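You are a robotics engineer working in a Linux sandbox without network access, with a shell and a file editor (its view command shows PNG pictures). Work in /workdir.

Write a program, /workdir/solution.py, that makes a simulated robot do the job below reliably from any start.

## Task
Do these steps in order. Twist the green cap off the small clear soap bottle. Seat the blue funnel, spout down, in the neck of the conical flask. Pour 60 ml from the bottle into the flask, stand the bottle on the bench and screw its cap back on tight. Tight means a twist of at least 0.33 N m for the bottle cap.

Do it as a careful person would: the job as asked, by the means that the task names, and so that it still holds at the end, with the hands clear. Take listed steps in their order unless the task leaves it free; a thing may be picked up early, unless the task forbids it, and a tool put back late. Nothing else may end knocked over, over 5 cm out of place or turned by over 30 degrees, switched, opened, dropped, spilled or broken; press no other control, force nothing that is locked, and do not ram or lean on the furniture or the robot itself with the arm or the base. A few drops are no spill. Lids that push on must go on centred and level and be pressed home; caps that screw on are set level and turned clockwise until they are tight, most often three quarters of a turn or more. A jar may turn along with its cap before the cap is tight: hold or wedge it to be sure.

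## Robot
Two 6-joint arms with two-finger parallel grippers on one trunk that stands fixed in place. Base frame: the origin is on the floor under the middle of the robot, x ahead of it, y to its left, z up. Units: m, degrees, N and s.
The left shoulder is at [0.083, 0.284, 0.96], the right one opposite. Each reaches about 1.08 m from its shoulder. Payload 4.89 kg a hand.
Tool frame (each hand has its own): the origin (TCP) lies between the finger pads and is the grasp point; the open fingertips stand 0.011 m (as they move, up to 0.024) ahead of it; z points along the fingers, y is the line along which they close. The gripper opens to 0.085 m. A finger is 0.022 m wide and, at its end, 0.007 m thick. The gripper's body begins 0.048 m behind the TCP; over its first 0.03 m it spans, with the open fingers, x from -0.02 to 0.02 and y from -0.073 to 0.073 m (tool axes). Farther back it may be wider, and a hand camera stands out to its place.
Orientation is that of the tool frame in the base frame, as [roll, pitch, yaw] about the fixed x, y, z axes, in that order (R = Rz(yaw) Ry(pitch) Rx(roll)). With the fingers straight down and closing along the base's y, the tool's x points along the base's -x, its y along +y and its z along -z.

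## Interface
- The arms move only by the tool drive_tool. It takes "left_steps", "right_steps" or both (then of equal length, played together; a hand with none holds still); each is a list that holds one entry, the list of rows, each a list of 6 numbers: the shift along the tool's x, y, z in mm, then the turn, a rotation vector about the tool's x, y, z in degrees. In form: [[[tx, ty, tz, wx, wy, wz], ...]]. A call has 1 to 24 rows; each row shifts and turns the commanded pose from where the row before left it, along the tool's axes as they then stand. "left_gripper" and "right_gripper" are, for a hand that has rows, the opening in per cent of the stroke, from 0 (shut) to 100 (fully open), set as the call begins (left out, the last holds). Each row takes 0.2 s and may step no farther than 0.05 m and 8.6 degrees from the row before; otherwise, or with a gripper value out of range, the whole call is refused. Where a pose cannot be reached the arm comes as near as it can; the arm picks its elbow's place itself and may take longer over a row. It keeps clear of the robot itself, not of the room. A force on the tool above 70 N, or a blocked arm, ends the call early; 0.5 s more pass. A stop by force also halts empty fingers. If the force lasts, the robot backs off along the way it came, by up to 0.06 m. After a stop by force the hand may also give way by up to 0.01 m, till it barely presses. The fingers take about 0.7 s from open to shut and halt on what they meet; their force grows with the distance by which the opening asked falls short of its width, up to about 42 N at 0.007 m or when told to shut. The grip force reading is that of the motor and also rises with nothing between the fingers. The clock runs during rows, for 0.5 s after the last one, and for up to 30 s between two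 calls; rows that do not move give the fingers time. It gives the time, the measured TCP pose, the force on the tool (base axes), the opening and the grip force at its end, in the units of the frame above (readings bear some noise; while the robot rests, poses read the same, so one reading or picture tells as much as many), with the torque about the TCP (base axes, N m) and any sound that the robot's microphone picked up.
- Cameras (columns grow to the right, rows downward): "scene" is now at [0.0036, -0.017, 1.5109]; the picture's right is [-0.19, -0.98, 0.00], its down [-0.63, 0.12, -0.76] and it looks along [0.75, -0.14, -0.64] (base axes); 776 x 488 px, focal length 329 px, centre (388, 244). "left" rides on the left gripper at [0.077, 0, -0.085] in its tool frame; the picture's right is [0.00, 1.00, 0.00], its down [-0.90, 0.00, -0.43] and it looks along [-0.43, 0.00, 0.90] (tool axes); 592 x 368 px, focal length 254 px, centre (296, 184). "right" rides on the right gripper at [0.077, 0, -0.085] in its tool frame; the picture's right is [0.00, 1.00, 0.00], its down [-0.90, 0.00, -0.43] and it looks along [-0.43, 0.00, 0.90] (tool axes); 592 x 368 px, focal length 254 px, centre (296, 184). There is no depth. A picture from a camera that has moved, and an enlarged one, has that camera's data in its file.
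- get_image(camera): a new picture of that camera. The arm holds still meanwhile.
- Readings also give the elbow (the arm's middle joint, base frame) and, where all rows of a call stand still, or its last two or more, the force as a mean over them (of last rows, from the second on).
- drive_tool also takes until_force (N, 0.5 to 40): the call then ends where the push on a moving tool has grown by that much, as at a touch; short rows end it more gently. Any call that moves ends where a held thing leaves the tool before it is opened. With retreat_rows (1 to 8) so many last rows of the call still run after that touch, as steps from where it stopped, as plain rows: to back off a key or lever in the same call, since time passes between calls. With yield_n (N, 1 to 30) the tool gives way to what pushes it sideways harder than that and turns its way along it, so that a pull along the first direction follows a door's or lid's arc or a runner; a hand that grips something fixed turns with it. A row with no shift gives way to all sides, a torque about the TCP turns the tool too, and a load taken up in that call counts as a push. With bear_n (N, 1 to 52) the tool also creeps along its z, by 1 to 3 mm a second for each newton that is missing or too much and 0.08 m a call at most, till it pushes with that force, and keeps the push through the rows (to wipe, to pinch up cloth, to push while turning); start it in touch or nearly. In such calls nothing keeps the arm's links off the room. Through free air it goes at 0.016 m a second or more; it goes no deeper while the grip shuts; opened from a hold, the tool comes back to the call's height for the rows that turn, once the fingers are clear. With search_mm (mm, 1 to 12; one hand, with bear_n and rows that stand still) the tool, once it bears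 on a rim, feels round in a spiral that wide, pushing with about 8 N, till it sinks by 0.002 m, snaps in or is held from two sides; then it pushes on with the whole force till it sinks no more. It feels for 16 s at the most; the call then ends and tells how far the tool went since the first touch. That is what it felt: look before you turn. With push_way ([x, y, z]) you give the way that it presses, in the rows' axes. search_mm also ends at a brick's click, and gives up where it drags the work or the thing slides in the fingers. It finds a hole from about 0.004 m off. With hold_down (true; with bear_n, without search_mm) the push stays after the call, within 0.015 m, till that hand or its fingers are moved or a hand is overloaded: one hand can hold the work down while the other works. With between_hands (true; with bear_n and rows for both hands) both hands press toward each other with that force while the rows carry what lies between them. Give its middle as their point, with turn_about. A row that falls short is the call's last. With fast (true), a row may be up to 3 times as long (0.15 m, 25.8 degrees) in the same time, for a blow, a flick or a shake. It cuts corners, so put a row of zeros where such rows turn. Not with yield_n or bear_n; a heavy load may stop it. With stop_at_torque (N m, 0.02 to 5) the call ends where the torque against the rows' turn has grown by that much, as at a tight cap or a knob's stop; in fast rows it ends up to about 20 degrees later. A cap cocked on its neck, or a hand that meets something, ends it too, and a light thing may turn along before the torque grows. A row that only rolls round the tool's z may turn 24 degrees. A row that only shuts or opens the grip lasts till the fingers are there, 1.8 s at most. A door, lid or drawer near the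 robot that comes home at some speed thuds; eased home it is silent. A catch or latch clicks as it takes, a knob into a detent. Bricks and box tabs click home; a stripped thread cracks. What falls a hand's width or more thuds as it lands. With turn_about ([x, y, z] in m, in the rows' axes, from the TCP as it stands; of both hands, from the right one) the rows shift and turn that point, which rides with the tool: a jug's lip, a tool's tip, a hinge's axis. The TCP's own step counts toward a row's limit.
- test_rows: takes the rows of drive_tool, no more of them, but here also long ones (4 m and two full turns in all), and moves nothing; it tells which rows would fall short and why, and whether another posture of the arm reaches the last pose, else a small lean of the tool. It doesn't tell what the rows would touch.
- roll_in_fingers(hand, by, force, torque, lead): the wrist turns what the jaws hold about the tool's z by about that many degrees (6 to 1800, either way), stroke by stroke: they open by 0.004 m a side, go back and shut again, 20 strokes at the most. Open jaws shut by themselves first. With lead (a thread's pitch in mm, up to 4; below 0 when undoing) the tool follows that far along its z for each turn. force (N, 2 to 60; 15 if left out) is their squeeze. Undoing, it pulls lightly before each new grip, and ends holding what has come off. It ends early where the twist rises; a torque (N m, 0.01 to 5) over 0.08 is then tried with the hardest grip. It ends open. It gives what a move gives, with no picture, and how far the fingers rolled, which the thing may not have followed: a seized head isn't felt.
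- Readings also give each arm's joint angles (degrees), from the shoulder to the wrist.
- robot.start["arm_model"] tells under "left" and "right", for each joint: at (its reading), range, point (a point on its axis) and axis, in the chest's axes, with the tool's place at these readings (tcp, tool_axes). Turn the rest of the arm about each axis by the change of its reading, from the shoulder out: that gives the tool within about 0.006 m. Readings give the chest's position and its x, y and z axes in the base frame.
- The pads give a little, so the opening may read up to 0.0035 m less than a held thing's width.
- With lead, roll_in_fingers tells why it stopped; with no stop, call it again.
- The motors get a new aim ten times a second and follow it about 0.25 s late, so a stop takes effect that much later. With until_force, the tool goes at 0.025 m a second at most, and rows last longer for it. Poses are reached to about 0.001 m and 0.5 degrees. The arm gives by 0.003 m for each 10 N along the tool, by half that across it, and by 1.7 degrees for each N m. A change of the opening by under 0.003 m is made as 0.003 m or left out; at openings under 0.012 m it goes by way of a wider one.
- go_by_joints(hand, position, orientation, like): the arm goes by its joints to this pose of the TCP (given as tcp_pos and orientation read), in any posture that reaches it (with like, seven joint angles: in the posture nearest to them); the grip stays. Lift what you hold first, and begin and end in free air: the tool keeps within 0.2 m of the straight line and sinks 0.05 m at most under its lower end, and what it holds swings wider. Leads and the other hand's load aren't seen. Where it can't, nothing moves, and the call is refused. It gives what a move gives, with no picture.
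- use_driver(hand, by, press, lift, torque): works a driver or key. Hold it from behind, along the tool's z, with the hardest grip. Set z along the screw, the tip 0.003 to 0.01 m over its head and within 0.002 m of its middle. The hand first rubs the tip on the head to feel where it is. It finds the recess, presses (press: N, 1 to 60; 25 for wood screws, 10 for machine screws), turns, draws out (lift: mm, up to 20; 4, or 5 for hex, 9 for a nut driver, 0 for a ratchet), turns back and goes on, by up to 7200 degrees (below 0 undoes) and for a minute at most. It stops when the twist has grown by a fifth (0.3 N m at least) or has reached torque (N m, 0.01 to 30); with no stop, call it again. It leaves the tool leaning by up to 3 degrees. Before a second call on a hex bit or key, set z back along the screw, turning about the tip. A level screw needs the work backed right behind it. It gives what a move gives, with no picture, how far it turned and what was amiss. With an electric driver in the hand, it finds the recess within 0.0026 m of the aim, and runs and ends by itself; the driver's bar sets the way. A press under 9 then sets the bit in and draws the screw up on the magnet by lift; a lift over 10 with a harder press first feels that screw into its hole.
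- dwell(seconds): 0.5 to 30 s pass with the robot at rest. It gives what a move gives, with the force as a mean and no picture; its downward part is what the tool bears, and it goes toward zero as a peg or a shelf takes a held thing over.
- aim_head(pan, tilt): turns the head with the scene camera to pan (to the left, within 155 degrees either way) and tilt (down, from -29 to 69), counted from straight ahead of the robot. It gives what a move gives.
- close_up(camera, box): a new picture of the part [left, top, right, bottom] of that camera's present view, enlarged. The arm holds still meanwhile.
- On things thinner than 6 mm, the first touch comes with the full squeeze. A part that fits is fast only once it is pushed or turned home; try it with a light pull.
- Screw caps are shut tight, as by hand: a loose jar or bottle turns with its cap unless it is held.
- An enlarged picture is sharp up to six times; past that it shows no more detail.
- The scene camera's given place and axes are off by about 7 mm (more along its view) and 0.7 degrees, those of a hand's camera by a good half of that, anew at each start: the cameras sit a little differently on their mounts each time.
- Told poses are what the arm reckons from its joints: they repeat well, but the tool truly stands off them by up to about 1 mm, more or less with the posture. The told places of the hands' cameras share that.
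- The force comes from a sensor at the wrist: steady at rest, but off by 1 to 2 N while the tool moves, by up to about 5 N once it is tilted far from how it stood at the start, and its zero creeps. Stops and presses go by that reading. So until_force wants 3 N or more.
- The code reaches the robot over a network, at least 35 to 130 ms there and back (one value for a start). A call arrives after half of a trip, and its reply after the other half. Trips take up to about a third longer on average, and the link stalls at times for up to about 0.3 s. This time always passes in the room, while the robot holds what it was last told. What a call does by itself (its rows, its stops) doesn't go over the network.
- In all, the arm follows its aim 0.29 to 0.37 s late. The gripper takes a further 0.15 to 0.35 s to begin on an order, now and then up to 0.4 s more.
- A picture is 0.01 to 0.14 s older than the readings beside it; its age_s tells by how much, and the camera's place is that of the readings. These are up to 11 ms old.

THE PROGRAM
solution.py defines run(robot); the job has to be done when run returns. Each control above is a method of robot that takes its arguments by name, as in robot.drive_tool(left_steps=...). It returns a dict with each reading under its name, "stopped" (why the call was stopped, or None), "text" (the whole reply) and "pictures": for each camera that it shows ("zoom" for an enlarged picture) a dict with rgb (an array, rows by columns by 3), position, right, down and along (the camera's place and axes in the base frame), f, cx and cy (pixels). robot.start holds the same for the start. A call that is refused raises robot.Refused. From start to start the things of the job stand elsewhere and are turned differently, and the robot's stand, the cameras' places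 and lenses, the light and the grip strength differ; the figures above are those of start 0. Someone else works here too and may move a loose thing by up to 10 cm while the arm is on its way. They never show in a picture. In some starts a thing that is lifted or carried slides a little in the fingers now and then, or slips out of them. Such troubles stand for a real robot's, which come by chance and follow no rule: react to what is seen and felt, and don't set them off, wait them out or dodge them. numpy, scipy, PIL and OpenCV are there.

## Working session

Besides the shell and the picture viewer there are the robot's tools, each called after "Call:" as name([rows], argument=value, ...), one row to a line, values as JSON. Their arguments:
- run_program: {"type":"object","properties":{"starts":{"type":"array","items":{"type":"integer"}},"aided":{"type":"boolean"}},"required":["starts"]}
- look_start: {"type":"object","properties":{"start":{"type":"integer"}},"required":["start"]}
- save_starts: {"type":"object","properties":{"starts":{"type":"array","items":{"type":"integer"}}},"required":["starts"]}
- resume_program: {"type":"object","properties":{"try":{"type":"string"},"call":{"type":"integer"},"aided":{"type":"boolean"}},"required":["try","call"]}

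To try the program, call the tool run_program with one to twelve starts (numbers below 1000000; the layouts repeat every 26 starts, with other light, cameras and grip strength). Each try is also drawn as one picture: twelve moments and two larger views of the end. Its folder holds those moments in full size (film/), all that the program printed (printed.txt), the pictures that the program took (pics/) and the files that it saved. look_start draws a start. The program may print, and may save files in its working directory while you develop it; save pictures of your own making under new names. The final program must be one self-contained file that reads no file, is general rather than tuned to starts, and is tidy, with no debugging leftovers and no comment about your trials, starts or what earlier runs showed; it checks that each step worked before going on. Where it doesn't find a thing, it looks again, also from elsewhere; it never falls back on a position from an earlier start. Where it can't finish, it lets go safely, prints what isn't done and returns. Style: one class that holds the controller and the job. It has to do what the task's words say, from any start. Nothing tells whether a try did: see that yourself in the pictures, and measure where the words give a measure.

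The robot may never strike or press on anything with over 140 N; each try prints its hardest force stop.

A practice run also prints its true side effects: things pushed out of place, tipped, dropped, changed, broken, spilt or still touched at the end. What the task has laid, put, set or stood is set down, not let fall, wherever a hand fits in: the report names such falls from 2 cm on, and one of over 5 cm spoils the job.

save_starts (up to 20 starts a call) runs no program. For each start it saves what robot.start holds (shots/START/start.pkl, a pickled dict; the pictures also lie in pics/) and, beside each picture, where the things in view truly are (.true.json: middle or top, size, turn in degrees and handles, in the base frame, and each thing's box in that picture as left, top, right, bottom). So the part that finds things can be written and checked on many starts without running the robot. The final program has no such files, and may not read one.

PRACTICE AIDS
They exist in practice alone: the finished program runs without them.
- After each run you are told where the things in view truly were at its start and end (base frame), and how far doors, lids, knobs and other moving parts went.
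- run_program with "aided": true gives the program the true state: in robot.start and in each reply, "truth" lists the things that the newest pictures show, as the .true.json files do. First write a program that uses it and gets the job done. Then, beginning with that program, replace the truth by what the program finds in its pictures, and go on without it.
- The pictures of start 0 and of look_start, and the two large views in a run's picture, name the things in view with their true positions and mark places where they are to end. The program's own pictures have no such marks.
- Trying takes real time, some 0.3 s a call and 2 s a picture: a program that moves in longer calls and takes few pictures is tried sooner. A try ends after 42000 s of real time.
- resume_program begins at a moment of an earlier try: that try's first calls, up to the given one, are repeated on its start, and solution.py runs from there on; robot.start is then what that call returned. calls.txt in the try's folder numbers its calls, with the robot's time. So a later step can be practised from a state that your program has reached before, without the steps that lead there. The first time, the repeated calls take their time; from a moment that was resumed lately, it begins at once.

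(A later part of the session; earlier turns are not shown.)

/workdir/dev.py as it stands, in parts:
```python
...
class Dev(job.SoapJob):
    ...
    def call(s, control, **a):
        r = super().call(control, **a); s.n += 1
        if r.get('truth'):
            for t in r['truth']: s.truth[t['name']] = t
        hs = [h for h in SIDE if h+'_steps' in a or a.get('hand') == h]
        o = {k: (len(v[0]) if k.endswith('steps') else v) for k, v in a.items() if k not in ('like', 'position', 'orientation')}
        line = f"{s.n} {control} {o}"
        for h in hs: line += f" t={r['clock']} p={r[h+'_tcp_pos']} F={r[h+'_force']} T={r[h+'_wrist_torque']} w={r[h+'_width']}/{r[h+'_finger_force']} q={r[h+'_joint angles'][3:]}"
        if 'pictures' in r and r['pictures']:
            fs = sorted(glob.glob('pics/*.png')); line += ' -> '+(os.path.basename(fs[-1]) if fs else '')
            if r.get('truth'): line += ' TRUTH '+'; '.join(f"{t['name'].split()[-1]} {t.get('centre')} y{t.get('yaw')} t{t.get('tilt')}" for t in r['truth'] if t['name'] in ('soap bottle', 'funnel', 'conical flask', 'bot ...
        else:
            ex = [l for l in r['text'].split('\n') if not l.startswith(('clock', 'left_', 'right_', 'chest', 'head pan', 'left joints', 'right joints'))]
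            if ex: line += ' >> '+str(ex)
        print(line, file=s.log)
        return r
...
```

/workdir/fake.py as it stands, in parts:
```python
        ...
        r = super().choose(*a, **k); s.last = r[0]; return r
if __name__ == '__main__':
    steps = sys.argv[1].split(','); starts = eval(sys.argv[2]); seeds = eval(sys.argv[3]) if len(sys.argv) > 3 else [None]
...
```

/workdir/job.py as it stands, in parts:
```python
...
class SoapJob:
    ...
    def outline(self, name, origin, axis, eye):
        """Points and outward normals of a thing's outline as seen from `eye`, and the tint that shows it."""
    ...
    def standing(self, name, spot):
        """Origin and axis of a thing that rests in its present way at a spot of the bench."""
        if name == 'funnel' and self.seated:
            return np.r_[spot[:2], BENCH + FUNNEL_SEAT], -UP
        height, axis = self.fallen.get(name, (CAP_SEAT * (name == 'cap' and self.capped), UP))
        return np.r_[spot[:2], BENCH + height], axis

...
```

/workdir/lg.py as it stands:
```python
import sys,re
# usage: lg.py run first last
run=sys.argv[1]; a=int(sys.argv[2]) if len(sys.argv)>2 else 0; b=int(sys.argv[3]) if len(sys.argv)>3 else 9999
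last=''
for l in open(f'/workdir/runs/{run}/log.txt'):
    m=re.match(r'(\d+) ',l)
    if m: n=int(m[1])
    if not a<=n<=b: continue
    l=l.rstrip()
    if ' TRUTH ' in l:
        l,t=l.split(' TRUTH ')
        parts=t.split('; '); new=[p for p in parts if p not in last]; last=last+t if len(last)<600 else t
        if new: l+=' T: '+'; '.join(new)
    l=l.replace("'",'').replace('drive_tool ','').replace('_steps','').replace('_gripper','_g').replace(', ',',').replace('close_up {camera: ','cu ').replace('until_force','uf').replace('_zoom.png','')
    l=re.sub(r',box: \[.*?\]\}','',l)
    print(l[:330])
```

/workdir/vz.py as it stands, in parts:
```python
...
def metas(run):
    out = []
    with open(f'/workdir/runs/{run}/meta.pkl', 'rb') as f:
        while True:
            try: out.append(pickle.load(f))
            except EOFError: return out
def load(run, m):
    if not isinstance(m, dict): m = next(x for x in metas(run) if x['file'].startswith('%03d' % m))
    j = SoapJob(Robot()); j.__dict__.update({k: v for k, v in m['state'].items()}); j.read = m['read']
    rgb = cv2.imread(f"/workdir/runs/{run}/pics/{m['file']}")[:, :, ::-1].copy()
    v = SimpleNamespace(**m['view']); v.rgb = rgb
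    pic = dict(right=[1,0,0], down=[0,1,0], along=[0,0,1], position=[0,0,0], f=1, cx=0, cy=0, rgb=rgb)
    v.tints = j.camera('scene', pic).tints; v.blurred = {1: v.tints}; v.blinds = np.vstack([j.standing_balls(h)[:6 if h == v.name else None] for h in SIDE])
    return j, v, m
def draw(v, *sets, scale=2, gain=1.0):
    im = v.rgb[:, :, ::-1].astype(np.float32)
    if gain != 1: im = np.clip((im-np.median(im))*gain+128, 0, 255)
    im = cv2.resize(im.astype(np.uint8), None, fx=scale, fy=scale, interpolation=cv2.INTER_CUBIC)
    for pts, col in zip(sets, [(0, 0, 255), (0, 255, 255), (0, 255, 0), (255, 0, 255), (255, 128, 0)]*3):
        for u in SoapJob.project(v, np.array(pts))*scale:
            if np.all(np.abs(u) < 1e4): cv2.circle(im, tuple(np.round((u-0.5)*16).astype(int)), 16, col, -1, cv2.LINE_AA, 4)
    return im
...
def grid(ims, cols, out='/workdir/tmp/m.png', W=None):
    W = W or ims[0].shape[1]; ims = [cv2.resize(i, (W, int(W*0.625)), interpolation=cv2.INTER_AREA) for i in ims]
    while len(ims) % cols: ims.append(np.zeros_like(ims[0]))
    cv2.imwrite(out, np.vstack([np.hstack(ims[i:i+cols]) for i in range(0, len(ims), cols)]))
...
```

View /workdir/runs/019_start2/film.png

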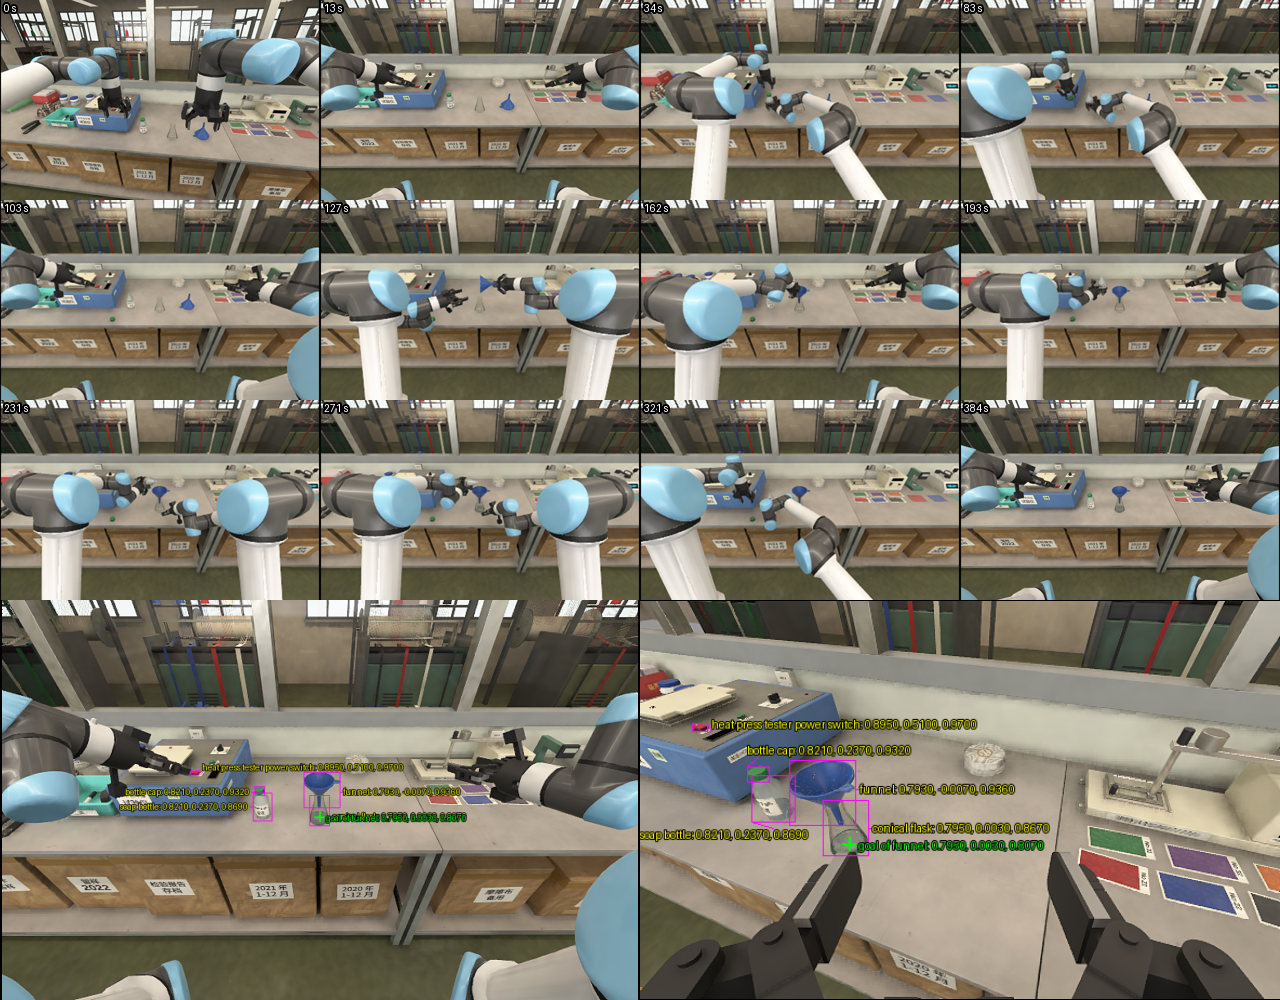

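```bash
cd /workdir && python lg.py 019_start15 48 102 | cut -c1-200 | tail -62; python lg.py 019_start15 186 207 | cut -c1-240
```

```text
64    # confirm right cap [0.8315 0.0566 0.9228] 0.71
65 {left: 13,uf: 4} t=77.5 p=[0.8303,0.0574,0.9469] F=[-0.1,0.1,0.1] T=[-0.01,-0.01,0.02] w=0.0593/0.1 q=[36.2,91.4,90.0,-8.9]
66 cu right -> 077
66    # confirm right cap [0.8397 0.0666 0.9228] 0.57
67 {left: 4,left_g: 70} t=79.2 p=[0.8389,0.0674,1.0081] F=[0.0,0.0,-0.3] T=[-0.01,0.01,0.0] w=0.0593/0.0 q=[25.6,82.6,90.1,-9.2]
68 cu left -> 080
68    # confirm left funnel [ 0.9648 -0.145   0.8   ] 0.58
69 cu right -> 081
69    # confirm right flask [0.8921 0.2605 0.8   ] 0.8
70 cu right -> 082
70    # confirm right cap [0.8409 0.0673 0.9228] 0.55
71 {left: 1} t=80.6 p=[0.8399,0.0659,1.0078] F=[0.1,0.0,-0.1] T=[0.0,0.01,0.0] w=0.0593/0.2 q=[23.3,80.9,90.0,-9.2]
72 cu right -> 084
72    # confirm right cap [0.841  0.0673 0.9228] 0.55
73 {left: 13,uf: 4} t=84.0 p=[0.8398,0.0661,0.9598] F=[0.3,-0.2,0.4] T=[0.01,0.0,0.03] w=0.0593/0.5 q=[32.7,89.0,90.0,-8.7] >> ["stopped in row 13 (left hand): the force on the tool changed by as much
74 {left: 2} t=85.1 p=[0.8397,0.0659,1.0072] F=[0.3,0.2,-0.7] T=[-0.03,0.06,-0.01] w=0.0593/0.0 q=[23.2,80.7,90.0,-9.2]
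75 cu right -> 088
75    # confirm right cap [0.8409 0.0673 0.9228] 0.55
76 {left: 3,left_g: 70} t=86.7 p=[0.841,0.0669,1.0089] F=[0.5,0.0,-0.6] T=[0.02,0.07,-0.01] w=0.0593/0.1 q=[22.5,80.3,90.0,-9.2]
77 cu left -> 090
77    # confirm left funnel [ 0.9652 -0.1457  0.8   ] 0.58
78 cu right -> 091
78    # confirm right flask [0.8921 0.2604 0.8   ] 0.8
79 cu right -> 092
79    # confirm right cap [0.8409 0.0673 0.9228] 0.55
80 {left: 1} t=88.2 p=[0.8387,0.066,1.0077] F=[-0.2,0.0,-0.4] T=[0.01,-0.03,-0.01] w=0.0593/0.1 q=[23.7,81.0,90.0,-8.6]
81 cu right -> 094
81    # confirm right cap [0.8409 0.0673 0.9228] 0.55
82 {left: 12,uf: 4} t=91.5 p=[0.8403,0.0665,0.9598] F=[-0.1,0.3,1.0] T=[-0.03,0.01,0.01] w=0.0593/0.2 q=[32.2,88.7,89.9,-9.2] >> ["stopped in row 12 (left hand): the force on the tool changed by as mu
83 {left: 2} t=92.6 p=[0.8387,0.0663,1.0071] F=[-0.4,0.0,-0.3] T=[0.01,-0.05,0.0] w=0.0593/0.1 q=[24.8,81.9,90.0,-8.5]
84 cu right -> 098
84    # confirm right cap [0.8409 0.0673 0.9228] 0.56
85 {left: 3,left_g: 70} t=94.1 p=[0.8396,0.0661,1.0081] F=[-0.2,-0.4,0.0] T=[0.05,-0.02,0.0] w=0.0593/0.1 q=[23.9,81.3,90.0,-9.0]
86 cu left -> 100
86    # confirm left funnel [ 0.9649 -0.1456  0.8   ] 0.58
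87 cu right -> 101
87    # confirm right flask [0.892  0.2604 0.8   ] 0.8
88 cu right -> 102
88    # confirm right cap [0.8408 0.0673 0.9228] 0.54
89 {left: 1} t=95.6 p=[0.8395,0.0673,1.0083] F=[0.1,-0.5,-0.3] T=[0.07,0.0,0.0] w=0.0593/0.0 q=[24.2,81.5,90.0,-9.1]
90 cu right -> 104
90    # confirm right cap [0.8408 0.0672 0.9228] 0.56
91 {left: 13,uf: 4} t=98.9 p=[0.8394,0.0673,0.9596] F=[0.7,-0.3,1.0] T=[0.01,0.07,0.01] w=0.0593/0.7 q=[32.4,88.5,89.8,-9.1] >> ["stopped in row 12 (left hand): the force on the tool changed by as muc
92 {left: 2} t=100.0 p=[0.8394,0.0672,1.0087] F=[0.0,-0.3,-0.3] T=[0.04,0.0,-0.02] w=0.0593/0.1 q=[24.2,81.4,90.0,-9.1]
93 cu right -> 108
93    # confirm right cap [0.8408 0.0671 0.9228] 0.55
94 {left: 3,left_g: 70} t=101.5 p=[0.8391,0.0672,1.0075] F=[-0.2,-0.1,-0.2] T=[0.03,-0.03,-0.01] w=0.0593/0.1 q=[24.4,81.5,90.0,-9.1]
95 cu left -> 110
95    # confirm left funnel [ 0.9646 -0.1454  0.8   ] 0.57
96 cu right -> 111
96    # confirm right flask [0.892  0.2604 0.8   ] 0.79
97 cu right -> 112
97    # confirm right cap [0.8408 0.0672 0.9228] 0.55
98 {left: 1} t=103.1 p=[0.8402,0.0662,1.0073] F=[0.1,0.2,-0.3] T=[-0.03,0.02,0.0] w=0.0593/0.0 q=[23.5,81.1,90.0,-9.0]
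99 cu right -> 114
99    # confirm right cap [0.8408 0.0672 0.9228] 0.54
100 {left: 12,uf: 4} t=106.2 p=[0.8392,0.0666,0.9596] F=[0.5,-0.3,1.3] T=[0.03,0.04,0.01] w=0.0593/0.1 q=[33.3,89.4,89.9,-9.0] >> ["stopped in row 12 (left hand): the force on the tool changed by as m
101 {left: 2} t=107.3 p=[0.84,0.0667,1.0066] F=[0.2,0.0,-0.4] T=[0.01,0.03,0.0] w=0.0593/0.2 q=[23.4,81.0,90.4,-8.9]
102 cu right -> 118
102    # confirm right cap [0.8408 0.0673 0.9228] 0.55
102    # TROUBLE uncap RuntimeError(the left hand did not get to the cap) [uncap:1162,unscrew:1144,reach_for:995]
102    # STATE fail_102 at call 102
186 {left: 15,uf: 4} t=261.6 p=[0.6869,-0.0078,1.0811] F=[-4.1,2.1,1.3] T=[0.08,0.19,0.34] w=0.0335/0.1 q=[99.1,227.8,39.9,-1.6]
187 {left: 2,left_g: 0} t=263.3 p=[0.687,-0.0077,1.081] F=[-3.9,2.0,1.8] T=[0.03,0.42,0.32] w=0.0059/44.6 q=[99.0,228.0,39.9,-1.3]
188 {right: 2,right_g: 60} t=265.1 p=[0.7374,-0.1071,1.0824] F=[-1.0,-2.5,-5.3] T=[0.61,-0.44,0.19] w=0.0507/0.1 q=[105.2,190.8,46.1,89.7]
189 {right: 3} t=266.4 p=[0.7077,-0.1823,1.0992] F=[-1.0,-1.9,-4.5] T=[0.48,-0.35,0.14] w=0.0507/0.1 q=[113.0,186.2,38.9,83.1]
190 cu left -> 219 T: bottle [0.788,0.039,0.869] y-119.0 t0; funnel [0.748,-0.064,1.073] y0.0 t90; flask [0.886,0.252,0.867] y127.0 t0; cap [0.766,-0.12,0.809] y52.0 t0
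191 cu right -> 220
192 cu scene -> 221
192    # refine funnel [-0.0004  0.0012 -0.0009] 0.53 [0.82 0.83 0.95]
192    # examine funnel [ 0.0026  0.0006 -0.001 ] 2.2 0.7
192    #    err [-7.7  0.2  7.6] tilt 88.6 true 90
193 {right: 21} t=272.3 p=[0.5495,-0.3595,1.2003] F=[-1.2,-1.9,-3.1] T=[0.3,-0.33,0.17] w=0.0507/0.1 q=[119.0,125.3,50.3,-47.9]
194 {right: 2,right_g: 100} t=274.0 p=[0.5495,-0.3594,1.2003] F=[-1.7,-2.1,-3.3] T=[0.32,-0.41,0.17] w=0.0846/0.1 q=[119.0,125.3,50.4,-47.9]
195 cu right -> 224 T: funnel [0.748,-0.063,1.073] y0.0 t90
195    # confirm right flask [0.8895 0.2572 0.8   ] 0.46
196 get_image {camera: left} -> 225_left.png
197 get_image {camera: right} -> 226_right.png
198 cu right -> 227
198    # confirm right flask [0.8956 0.2654 0.8   ] 0.68
199 {left: 21} t=279.9 p=[0.8455,0.2763,1.0786] F=[-2.6,0.9,1.0] T=[-0.12,-0.2,-0.03] w=0.0059/44.5 q=[76.3,133.0,83.9,-105.2]
200 cu left -> 230 T: funnel [0.906,0.271,1.022] y29.0 t179
200    # confirm left flask [0.9036 0.2726 0.8   ] 0.08
201 cu right -> 231
201    # confirm right flask [0.8956 0.2654 0.8   ] 0.68
202 cu left -> 232
203 cu right -> 233
204 cu scene -> 234
204    # refine funnel [-0.0006 -0.0007 -0.0009] 1.29 [0.91 0.42 0.84]
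204    # examine funnel [0.0002 0.0004 0.0012] 1.9 0.59
204    #    err [-9.7 -5.  -1. ] tilt 178.1 true 179
205 {left: 1} t=282.1 p=[0.8432,0.2751,1.0707] F=[-2.6,1.4,0.8] T=[-0.17,-0.19,-0.08] w=0.0059/45.1 q=[79.2,137.4,84.4,-101.9]
206 {left: 17,uf: 3} t=284.0 p=[0.8428,0.274,1.0533] F=[-3.2,1.3,2.0] T=[-0.14,-0.24,-0.05] w=0.0059/45.1 q=[80.3,138.8,83.9,-101.7] >> ["stopped in row 7 (left hand): the force on the tool changed by as much as was asked; the commanded pos
206    # TROUBLE seat_funnel RuntimeError(the spout met the flask) [seat_funnel:1315,lower_funnel:1347]
206    # STATE fail_206 at call 206
207 dwell {seconds: 1.5}
```

```bash
cd /workdir && python lg.py 019_start15 0 64 | cut -c1-230 | grep -vE "^[0-9]+ \{(left|right)" | head -90; python - <<'E'
from vz import *
for r in ('019_start1','019_start2','019_start3','019_start15'):
    m=metas(r)[12]
    print(r,{k:((s*1000).round(1),Rotation.from_matrix(t).as_rotvec(degrees=True).round(2)) for k,(s,t) in m['state']['mount'].items()})
E
```

```text
1 aim_head {pan: 0,tilt: 38}
4 dwell {seconds: 0.5}
5 cu left -> 006 T: bottle [1.039,0.285,0.869] y-120.0 t0; funnel [0.976,-0.145,0.862] y2.0 t0; flask [0.886,0.252,0.867] y127.0 t0
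6 cu right -> 007
7 get_image {camera: scene} -> 008_scene.png
8 cu scene -> 009
9 cu scene -> 010
9    # confirm scene funnel [ 0.944  -0.1281  0.8   ] 0.54
10 cu right -> 011
10    # confirm right funnel [ 0.9677 -0.1441  0.8   ] 0.97
11 cu scene -> 012
12 cu scene -> 013
12    # confirm scene cap [1.0195 0.2972 0.9228] 1.0
13 cu left -> 014
13    # confirm left cap [1.0368 0.2843 0.9228] 1.0
14 cu scene -> 015
15 cu scene -> 016
15    # confirm scene flask [0.8675 0.2648 0.8   ] 0.66
16 cu left -> 018
16    # confirm left flask [0.8831 0.2518 0.8   ] 0.97
17 cu scene -> 019
17    # scene calibrated True [funnel,cap,flask]
18 get_image {camera: scene} -> 020_scene.png
18    # STATE survey_18 at call 18
19 cu left -> 021
19    # confirm left cap [1.0368 0.2844 0.9228] 1.0
21 cu right -> 024 T: cap [1.039,0.285,0.932] y-120.0 t0
21    # confirm right flask [0.8894 0.2566 0.8   ] 0.49
22 get_image {camera: left} -> 025_left.png
23 cu left -> 026
23    # confirm left flask [1.0498 0.279  0.8   ] 0.25
24 cu left -> 027
24    # confirm left flask [0.9995 0.3687 0.8   ] 0.21
25 get_image {camera: right} -> 028_right.png
26 cu right -> 029
26    # confirm right flask [0.8953 0.2656 0.8   ] 0.66
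28 cu right -> 031
28    # confirm right flask [0.8952 0.2656 0.8   ] 0.68
29 cu left -> 032
29    # confirm left cap [1.0383 0.2843 0.9228] 1.0
31 cu left -> 034
31    # confirm left cap [1.0387 0.2838 0.9228] 1.0
33 cu left -> 037
33    # confirm left cap [1.0384 0.2842 0.9228] 0.99
37 cu left -> 043 T: bottle [0.825,0.062,1.042] y-117.0 t0; cap [0.825,0.062,1.106] y-117.0 t0
37    # confirm left funnel [ 0.9648 -0.1456  0.8   ] 0.72
38 cu right -> 044
38    # confirm right flask [0.8951 0.2655 0.8   ] 0.69
40 cu left -> 046 T: bottle [0.826,0.06,0.894] y-117.0 t0; cap [0.826,0.06,0.957] y-117.0 t0
41 cu right -> 047
42 cu scene -> 048
42    # refine bottle [ 0.0008 -0.0003 -0.    ] 0.47 [0.81 0.76 0.93]
42    # examine bottle [ 0.0031  0.0006 -0.0029] 2.1 0.56
42    #    err [-2.2  0.1 -0.2] tilt 2.0 true 0
47 go_by_joints {hand: right} t=54.0 p=[0.5498,-0.3602,1.1997] F=[-1.1,-1.4,-4.6] T=[0.19,-0.54,0.21] w=0.085/0.0 q=[108.1,-21.9,-38.7,-19.2]
49 cu right -> 058 T: bottle [0.828,0.057,0.869] y-117.0 t0; cap [0.828,0.057,0.932] y-117.0 t0
49    # confirm right funnel [ 0.9638 -0.145   0.8   ] 0.79
50 cu right -> 059
50    # confirm right flask [0.8897 0.2588 0.8   ] 0.7
51 cu right -> 060
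51    # confirm right cap [0.8281 0.0583 0.9228] 1.0
53 cu right -> 062
53    # confirm right cap [0.8335 0.0586 0.9228] 0.69
55 cu right -> 065
55    # confirm right cap [0.8302 0.0578 0.9228] 0.68
60 cu left -> 071 T: bottle [0.829,0.056,0.869] y-117.0 t0; cap [0.829,0.056,0.932] y-117.0 t0
60    # confirm left funnel [ 0.9649 -0.1455  0.8   ] 0.61
61 cu right -> 072
61    # confirm right flask [0.8921 0.2604 0.8   ] 0.79
62 cu right -> 073
62    # confirm right cap [0.8316 0.0565 0.9228] 0.71
64 cu right -> 075
64    # confirm right cap [0.8315 0.0566 0.9228] 0.71
019_start1 {'scene': (array([0., 0., 0.]), array([0., 0., 0.])), 'left': (array([ 0.6, -6.4, -5.3]), array([ 0.06, -0.02, -0.03])), 'right': (array([ 0.4,  4.3, -5.9]), array([-0.01,  0.08, -0.03]))}
019_start2 {'scene': (array([0., 0., 0.]), array([0., 0., 0.])), 'left': (array([-0.5,  0.8, -7.8]), array([-0.05,  0.06,  0.09])), 'right': (array([ 2.6, -1.4, -6. ]), array([-0.04, -0.01, -0.02]))}
019_start3 {'scene': (array([0., 0., 0.]), array([0., 0., 0.])), 'left': (array([-4.1, -1.1, -5.1]), array([ 0.06, -0.19, -0.3 ])), 'right': (array([ 2.2, -4.6, -4.6]), array([ 0.08,  0.17, -0.02]))}
019_start15 {'scene': (array([0., 0., 0.]), array([0., 0., 0.])), 'left': (array([-2.3,  0.7,  2.9]), array([ 0.04, -0.05,  0.14])), 'right': (array([-3.7, -0.8,  0.5]), array([0.02, 0.02, 0.04]))}
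```

```bash
cd /workdir && cat > t.py <<'E'
from vz import *
import sys
def show(run, items, cols=3, W=520):
    ims=[]
    for n,name in items:
        j,v,m=load(run,n)
        t=m['truth'][{'cap':'soap bottle' if j.capped else 'bottle cap','flask':'conical flask','bottle':'soap bottle','funnel':'funnel'}[name]]
        o,a=j.standing(name,np.array(t['centre']))
        im=draw(v,j.outline(name,o,a,v.eye)[0],scale=2)
        cv2.putText(im,f'{n} {v.name} {name}',(10,40),0,1.3,(0,255,255),3); ims.append(im)
    grid(ims,cols,W=W)
if __name__=='__main__':
    show('019_start15',[(18,'flask'),(29,'flask'),(59,'flask'),(72,'flask'),(230,'flask'),(16,'flask'),(62,'cap'),(75,'cap'),(77,'cap')])
E
python t.py
```

```text
(no output)
```

View /workdir/tmp/m.png

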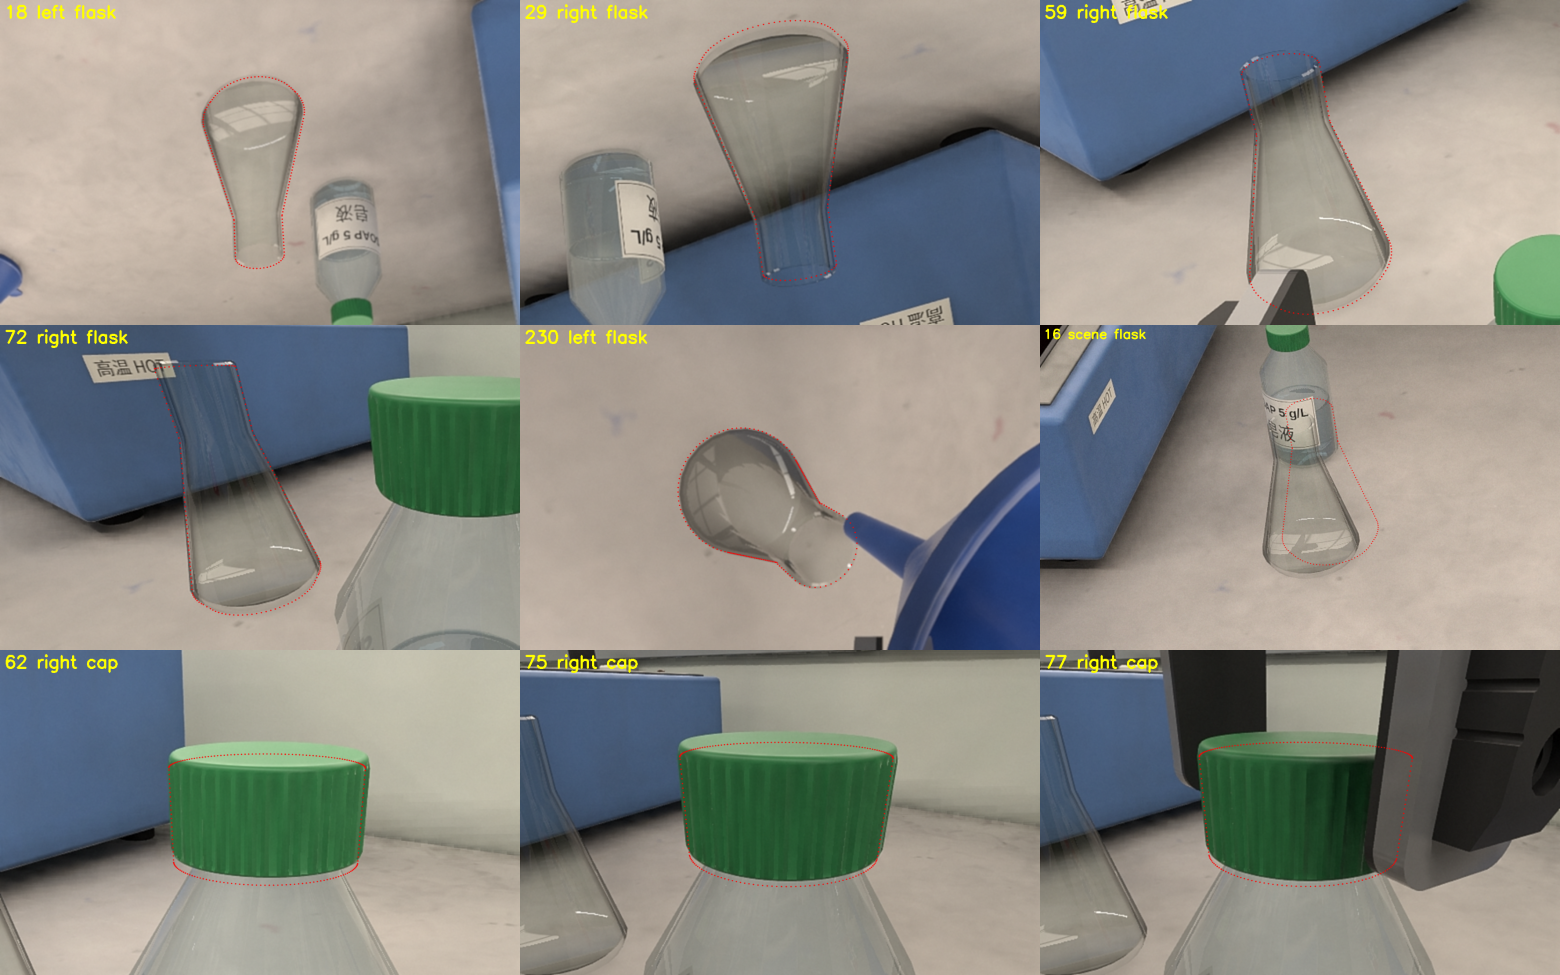

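```bash
cd /workdir && cat ev.py; python lg.py 019_start1 222 264 | cut -c1-200 | grep -E "confirm.*cap|TRUTH|T:" | head -30
```

```text
"""Replays confirm on logged pictures: ev.py name run..."""
from vz import *
name=sys.argv[1]
key={'bottle':'soap bottle','flask':'conical flask','cap':'bottle cap','funnel':'funnel'}[name]
for run in sys.argv[2:]:
  log=open(f'runs/{run}/log.txt').read().split('\n')
  ms=metas(run)
  for i,m in enumerate(ms):
    if 'confirm' not in m['caller'] or not any(l.startswith(f"{m['n']}    # confirm") and f' {name} ' in l for l in log): continue
    j,v,m=load(run,m)
    t=np.array(m['truth'][key]['centre'][:2])
    j.close_up=lambda *a: v; j.hidden=lambda *a: False; got=[]; j.note=lambda *w: got.append(w)
    o=j.where(name)[0]
    j.confirm(v.name,name,np.r_[t,0]+np.array([0.002,-0.002,0]),0.009)
    print(run,m['file'],v.name,f'd={norm(v.eye-o):.2f}',((got[0][3][:2]-t)*1000).round(1),got[0][4])
226 cu left -> 256 T: bottle [0.768,0.062,0.869] y-170.0 t0; funnel [0.788,-0.222,0.937] y64.0 t178; flask [0.784,-0.231,0.867] y-43.0 t0; cap [0.727,-0.079,0.809] y10.0 t0
227    # confirm left cap [ 0.7273 -0.079   0.8   ] 1.0
229    # confirm left cap [ 0.7274 -0.079   0.8   ] 0.85
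232    # confirm left cap [ 0.7271 -0.079   0.8   ] 0.91
235    # confirm left cap [ 0.7275 -0.0791  0.8   ] 1.0
237    # confirm left cap [ 0.7273 -0.0794  0.8   ] 0.85
240    # confirm left cap [ 0.7274 -0.0793  0.8   ] 0.87
243    # confirm left cap [ 0.7272 -0.0791  0.8   ] 0.99
245    # confirm left cap [ 0.7272 -0.079   0.8   ] 0.9
248    # confirm left cap [ 0.7272 -0.0792  0.8   ] 0.93
251    # confirm left cap [ 0.7274 -0.0788  0.8   ] 1.0
253    # confirm left cap [ 0.7271 -0.0792  0.8   ] 0.86
256 cu left -> 287 T: bottle [0.768,0.063,0.869] y-170.0 t0
256    # confirm left cap [ 0.7271 -0.0793  0.8   ] 0.84
258 cu left -> 289 T: bottle [0.767,0.063,0.869] y-170.0 t0
259    # confirm left cap [ 0.7273 -0.0789  0.8   ] 1.0
261 cu left -> 292 T: bottle [0.768,0.063,0.869] y-170.0 t0
261    # confirm left cap [ 0.7272 -0.0793  0.8   ] 0.87
264    # confirm left cap [ 0.7269 -0.079   0.8   ] 0.98
```

```bash
cd /workdir && python lg.py 019_start1 222 246 | cut -c1-220 | grep -vE "confirm|cu "; python lg.py 019_start1 265 329 | cut -c1-200 | grep -vE "confirm|cu " 
```

```text
222 {right: 2} t=341.3 p=[0.762,0.059,0.8625] F=[-0.7,0.0,-0.8] T=[0.08,-0.06,-0.04] w=0.0848/0.0 q=[84.0,34.0,-78.0,-1.2]
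223 {right: 2,right_g: 0} t=343.4 p=[0.762,0.0589,0.8626] F=[-0.9,-0.1,-0.6] T=[0.07,-0.06,-0.08] w=0.0612/41.2 q=[84.0,34.1,-78.0,-1.2]
224 go_by_joints {hand: left} t=347.2 p=[0.5503,0.3604,1.2004] F=[-0.7,-0.8,2.5] T=[0.32,0.07,0.13] w=0.0853/0.0 q=[119.1,125.9,50.5,-47.6]
225 {left: 16,left_g: 70} t=352.0 p=[0.7244,-0.0847,0.9808] F=[-0.1,0.1,-0.3] T=[-0.01,0.0,0.0] w=0.0592/0.1 q=[39.1,90.3,90.0,-9.3]
228 {left: 4} t=353.8 p=[0.727,-0.0788,0.8847] F=[0.1,-0.1,-0.2] T=[0.02,0.02,0.0] w=0.0592/0.1 q=[49.8,103.0,89.9,-9.8]
230 {left: 12,uf: 4} t=356.3 p=[0.7277,-0.0794,0.8522] F=[-0.3,-0.6,-0.5] T=[0.03,-0.07,-0.02] w=0.0592/0.1 q=[51.6,106.4,90.0,-9.7] >> ["stopped in row 9 (left hand): the force on the tool changed by as much as was aske
231 {left: 2} t=357.4 p=[0.7267,-0.0782,0.8848] F=[-0.5,-0.2,-0.3] T=[0.02,-0.06,0.0] w=0.0592/0.1 q=[50.0,103.1,90.0,-9.7]
233 {left: 5,left_g: 70} t=359.3 p=[0.7282,-0.0797,0.9907] F=[-0.3,-0.4,-0.2] T=[0.06,-0.04,0.01] w=0.0592/0.1 q=[37.3,88.5,89.7,-9.2]
236 {left: 4} t=361.1 p=[0.7271,-0.0791,0.8854] F=[0.0,-0.2,0.0] T=[0.02,-0.02,0.01] w=0.0592/0.0 q=[49.9,103.0,90.0,-9.2]
238 {left: 13,uf: 4} t=363.7 p=[0.7273,-0.0786,0.8548] F=[0.4,0.0,1.1] T=[0.07,0.0,0.0] w=0.0595/0.4 q=[52.0,106.5,90.1,-9.2] >> ["stopped in row 9 (left hand): the force on the tool changed by as much as was asked (hand
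239 {left: 2} t=364.9 p=[0.7274,-0.0796,0.8854] F=[0.1,-0.3,-0.4] T=[0.05,0.02,0.0] w=0.0592/0.0 q=[49.8,103.0,90.0,-9.1]
241 {left: 5,left_g: 70} t=366.7 p=[0.7275,-0.0788,0.9909] F=[-0.1,-0.4,-0.3] T=[0.05,-0.01,-0.01] w=0.0592/0.0 q=[38.4,89.4,90.0,-9.2]
244 {left: 4} t=368.6 p=[0.727,-0.0787,0.8847] F=[0.0,-0.5,0.1] T=[0.05,0.0,0.01] w=0.0592/0.0 q=[49.7,102.8,90.0,-9.2]
246 {left: 12,uf: 4} t=371.0 p=[0.7272,-0.0793,0.8545] F=[-0.3,0.0,1.3] T=[0.09,-0.08,0.01] w=0.0595/0.1 q=[51.6,106.1,90.2,-9.1] >> ["stopped in row 9 (left hand): the force on the tool changed by as much as was asked (
265 dwell {seconds: 1.5}
266 {left: 2,left_g: 100} t=391.0 p=[0.7266,-0.0784,0.8853] F=[0.0,-0.7,-0.1] T=[0.1,0.0,-0.01] w=0.0853/0.1 q=[50.6,103.8,89.8,-9.0]
267 {left: 18} t=395.3 p=[0.5538,0.3595,1.2021] F=[-0.5,-1.0,2.3] T=[0.35,0.09,0.13] w=0.0853/0.1 q=[118.2,125.4,50.7,-47.7]
268 {right: 2,right_g: 100} t=396.8 p=[0.7612,0.0591,0.8627] F=[-0.3,0.5,-0.4] T=[0.05,-0.01,-0.06] w=0.0853/0.0 q=[84.1,34.3,-78.3,-1.2]
269 {right: 18} t=401.1 p=[0.5505,-0.3603,1.1997] F=[0.1,0.4,-0.5] T=[-0.01,-0.01,-0.04] w=0.0853/0.0 q=[107.9,-22.2,-38.5,-19.6]
269    # STATE recover_269 at call 269
273 {right: 14,right_g: 100} t=405.1 p=[0.7063,0.0191,0.9986] F=[-0.6,0.1,0.2] T=[-0.02,0.05,-0.02] w=0.0853/0.2 q=[93.1,24.4,-75.7,-1.9]
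276 {right: 5} t=407.1 p=[0.7055,0.0217,0.8712] F=[-0.6,-0.1,-0.1] T=[0.01,0.04,0.0] w=0.0853/0.1 q=[97.5,39.9,-75.9,-1.8]
278 {right: 14,uf: 4} t=410.8 p=[0.7607,0.0607,0.8637] F=[-0.7,0.5,-0.3] T=[0.03,0.0,-0.1] w=0.0853/0.0 q=[83.9,33.7,-77.7,-1.6]
281 {right: 2} t=412.2 p=[0.7609,0.0607,0.8624] F=[-0.6,0.2,-0.1] T=[0.01,0.01,-0.03] w=0.0853/0.0 q=[83.9,33.8,-77.7,-1.6]
282 {right: 2,right_g: 0} t=414.5 p=[0.7611,0.0606,0.8625] F=[-0.7,-0.3,-0.4] T=[0.07,-0.05,-0.03] w=0.0612/41.0 q=[83.9,33.9,-77.7,-1.5]
283 {left: 16,left_g: 70} t=419.1 p=[0.7274,-0.0789,0.9807] F=[-0.6,-0.1,0.2] T=[0.01,-0.09,0.01] w=0.0592/0.0 q=[39.5,90.5,90.2,-9.2]
286 {left: 4} t=420.9 p=[0.7272,-0.0793,0.8851] F=[-0.1,-0.4,0.5] T=[0.06,-0.01,0.01] w=0.0592/0.1 q=[49.6,102.8,90.2,-9.1]
288 {left: 13,uf: 4} t=423.6 p=[0.7276,-0.0796,0.8503] F=[0.0,-0.7,-0.1] T=[0.08,-0.02,-0.01] w=0.0592/0.2 q=[52.2,107.1,89.7,-9.3] >> ["stopped in row 10 (left hand): the force on the tool changed by
289 {left: 2} t=424.7 p=[0.7271,-0.0794,0.8848] F=[-0.7,-0.2,-0.3] T=[0.04,-0.09,0.01] w=0.0592/0.0 q=[49.5,102.7,90.2,-9.2]
291 {left: 5,left_g: 70} t=426.6 p=[0.727,-0.0789,0.9909] F=[-0.2,-0.4,-0.3] T=[0.06,-0.02,0.0] w=0.0592/0.0 q=[38.1,89.0,90.2,-9.2]
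294 {left: 4} t=428.4 p=[0.727,-0.0797,0.8843] F=[-0.6,-0.6,0.1] T=[0.09,-0.09,0.0] w=0.0592/0.0 q=[49.9,103.1,89.7,-9.3]
296 {left: 12,uf: 4} t=431.5 p=[0.7272,-0.0794,0.8386] F=[0.2,-0.8,0.1] T=[0.07,-0.02,-0.04] w=0.0592/0.3 q=[52.7,108.0,89.9,-9.4] >> ["stopped in row 12 (left hand): the force on the tool changed by 
297 {left: 2} t=432.6 p=[0.727,-0.0792,0.8843] F=[-0.3,-0.4,-0.5] T=[0.06,-0.03,0.0] w=0.0592/0.1 q=[49.9,103.1,89.9,-9.4]
299 {left: 5,left_g: 70} t=434.5 p=[0.7274,-0.0796,0.9906] F=[-0.2,-0.5,-0.5] T=[0.07,-0.03,0.01] w=0.0592/0.1 q=[38.2,89.3,89.9,-9.4]
302 {left: 4} t=436.3 p=[0.727,-0.0786,0.8851] F=[-0.5,-0.6,0.3] T=[0.08,-0.05,0.02] w=0.0592/0.1 q=[49.6,102.7,89.9,-8.9]
304 {left: 13,uf: 4} t=439.8 p=[0.7271,-0.0786,0.8286] F=[0.2,-1.4,1.1] T=[0.14,-0.05,-0.06] w=0.0592/0.2 q=[52.5,108.2,90.4,-9.4] >> [left hand out of reach,approached as far as the arm can: row 13 (
306 get_image {camera: left} -> 340_left.png
308 {left: 2} t=441.3 p=[0.7271,-0.0785,0.8285] F=[0.4,-1.5,0.8] T=[0.16,-0.01,-0.05] w=0.0592/0.1 q=[52.5,108.1,90.5,-9.4] >> [left hand out of reach,approached as far as the arm can: row 1 (row 1: t
309 {left: 2} t=442.2 p=[0.7271,-0.0785,0.8285] F=[0.4,-1.6,1.2] T=[0.18,0.01,-0.05] w=0.0592/0.0 q=[52.5,108.1,90.5,-9.4] >> [left hand out of reach,approached as far as the arm can: row 1 (row 1: th
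310 {left: 2,left_g: 0} t=444.6 p=[0.7269,-0.0784,0.829] F=[-0.9,-0.2,3.1] T=[0.0,0.05,0.0] w=0.0375/41.7 q=[52.7,108.3,90.4,-9.4]
311 {left: 16} t=448.5 p=[0.763,0.0659,0.9876] F=[-0.4,-0.4,0.3] T=[0.06,-0.05,0.01] w=0.0375/42.2 q=[54.1,96.4,90.1,-9.8]
312    # refine cap [-0.0002  0.0003 -0.0001] 0.46 [1.]
312    # examine cap [ 0.0023  0.0002 -0.0019] 0.5 0.96
312    #    err [-0.2  0.   2. ] tilt 0.6 true 0
313 {left: 3,uf: 4} t=450.2 p=[0.7659,0.064,0.9697] F=[-0.2,-0.3,-0.1] T=[0.05,-0.02,0.02] w=0.0375/41.6 q=[54.2,97.3,89.9,-9.8]
314 {left: 2} t=451.4 p=[0.7669,0.0638,0.9701] F=[-0.5,-0.4,0.1] T=[0.06,-0.07,0.01] w=0.0375/41.2 q=[53.7,96.9,90.4,-9.6]
315 get_image {camera: right} -> 349_right.png T: cap [0.767,0.064,0.95] y20.0 t0
316 {left: 6,uf: 4} t=453.4 p=[0.7667,0.0631,0.9555] F=[-0.5,1.3,2.9] T=[0.16,-0.02,-0.01] w=0.0372/41.5 q=[55.3,98.9,90.1,-9.7]
317 {left: 12,uf: 4} t=454.8 p=[0.7666,0.0635,0.9555] F=[0.0,0.0,0.7] T=[0.1,-0.03,0.0] w=0.0372/41.6 q=[55.5,99.0,90.0,-9.7] >> ["stopped in row 4 (left hand): the force on the tool changed by as muc
317    # cap early 0.0054913669666391
318 {left: 2,left_g: 60} t=456.3 p=[0.7666,0.0635,0.9555] F=[-0.2,-0.4,0.1] T=[0.05,-0.02,0.0] w=0.0512/0.1 q=[55.5,99.0,90.0,-9.7]
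320    # refine cap [ 0.0011 -0.0007  0.0034] 3.52 [1.   0.84]
320    # CAP [ 0.0016 -0.0005  0.005 ] 3.5
321 {left: 2} t=457.7 p=[0.7666,0.0623,0.9526] F=[-0.1,-0.5,-0.3] T=[0.07,-0.01,0.02] w=0.0512/0.1 q=[56.3,100.2,90.1,-9.6]
322 {left: 2} t=458.8 p=[0.767,0.0637,0.952] F=[-0.7,-0.3,0.0] T=[0.05,-0.1,0.01] w=0.0512/0.1 q=[57.3,101.4,89.8,-9.8]
323 roll_in_fingers {hand: left,by: 720,force: 40,torque: 0.5,lead: 3} t=489.7 p=[0.7663,0.0632,0.9504] F=[-0.3,-0.2,-0.5] T=[0.04,-0.04,0.01] w=0.0555/0.2 q=[57.3,101.4,89.8,-47.8] >> [fingers rolled
324 {left: 2,left_g: 70} t=491.3 p=[0.7662,0.0632,0.9505] F=[-0.5,-0.3,-0.2] T=[0.04,-0.06,0.0] w=0.0595/0.2 q=[57.3,101.4,89.8,-47.8]
325    # refine cap [0.0003 0.0002 0.0016] 1.69 [1.]
325    # CAP [ 0.0002 -0.0001  0.0031] 1.7
326 {left: 14} t=494.9 p=[0.5491,0.3582,1.2007] F=[-0.3,-0.8,2.2] T=[0.33,0.08,0.11] w=0.0595/0.1 q=[118.9,125.6,51.0,-47.5]
327 {left: 2,left_g: 100} t=496.4 p=[0.5493,0.359,1.2008] F=[-0.7,-1.1,2.4] T=[0.37,0.06,0.16] w=0.0853/0.1 q=[118.9,125.4,50.9,-47.6]
328 {right: 2,right_g: 100} t=498.2 p=[0.7607,0.0604,0.8625] F=[-0.3,-0.2,-0.9] T=[0.09,-0.05,0.03] w=0.0853/0.1 q=[83.9,33.7,-77.7,-1.7]
329 {right: 18} t=502.5 p=[0.5509,-0.359,1.2009] F=[-0.1,0.3,-0.6] T=[0.01,-0.04,-0.03] w=0.0853/0.2 q=[107.5,-22.4,-39.1,-19.6]
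329    # STATE recap_329 at call 329
```

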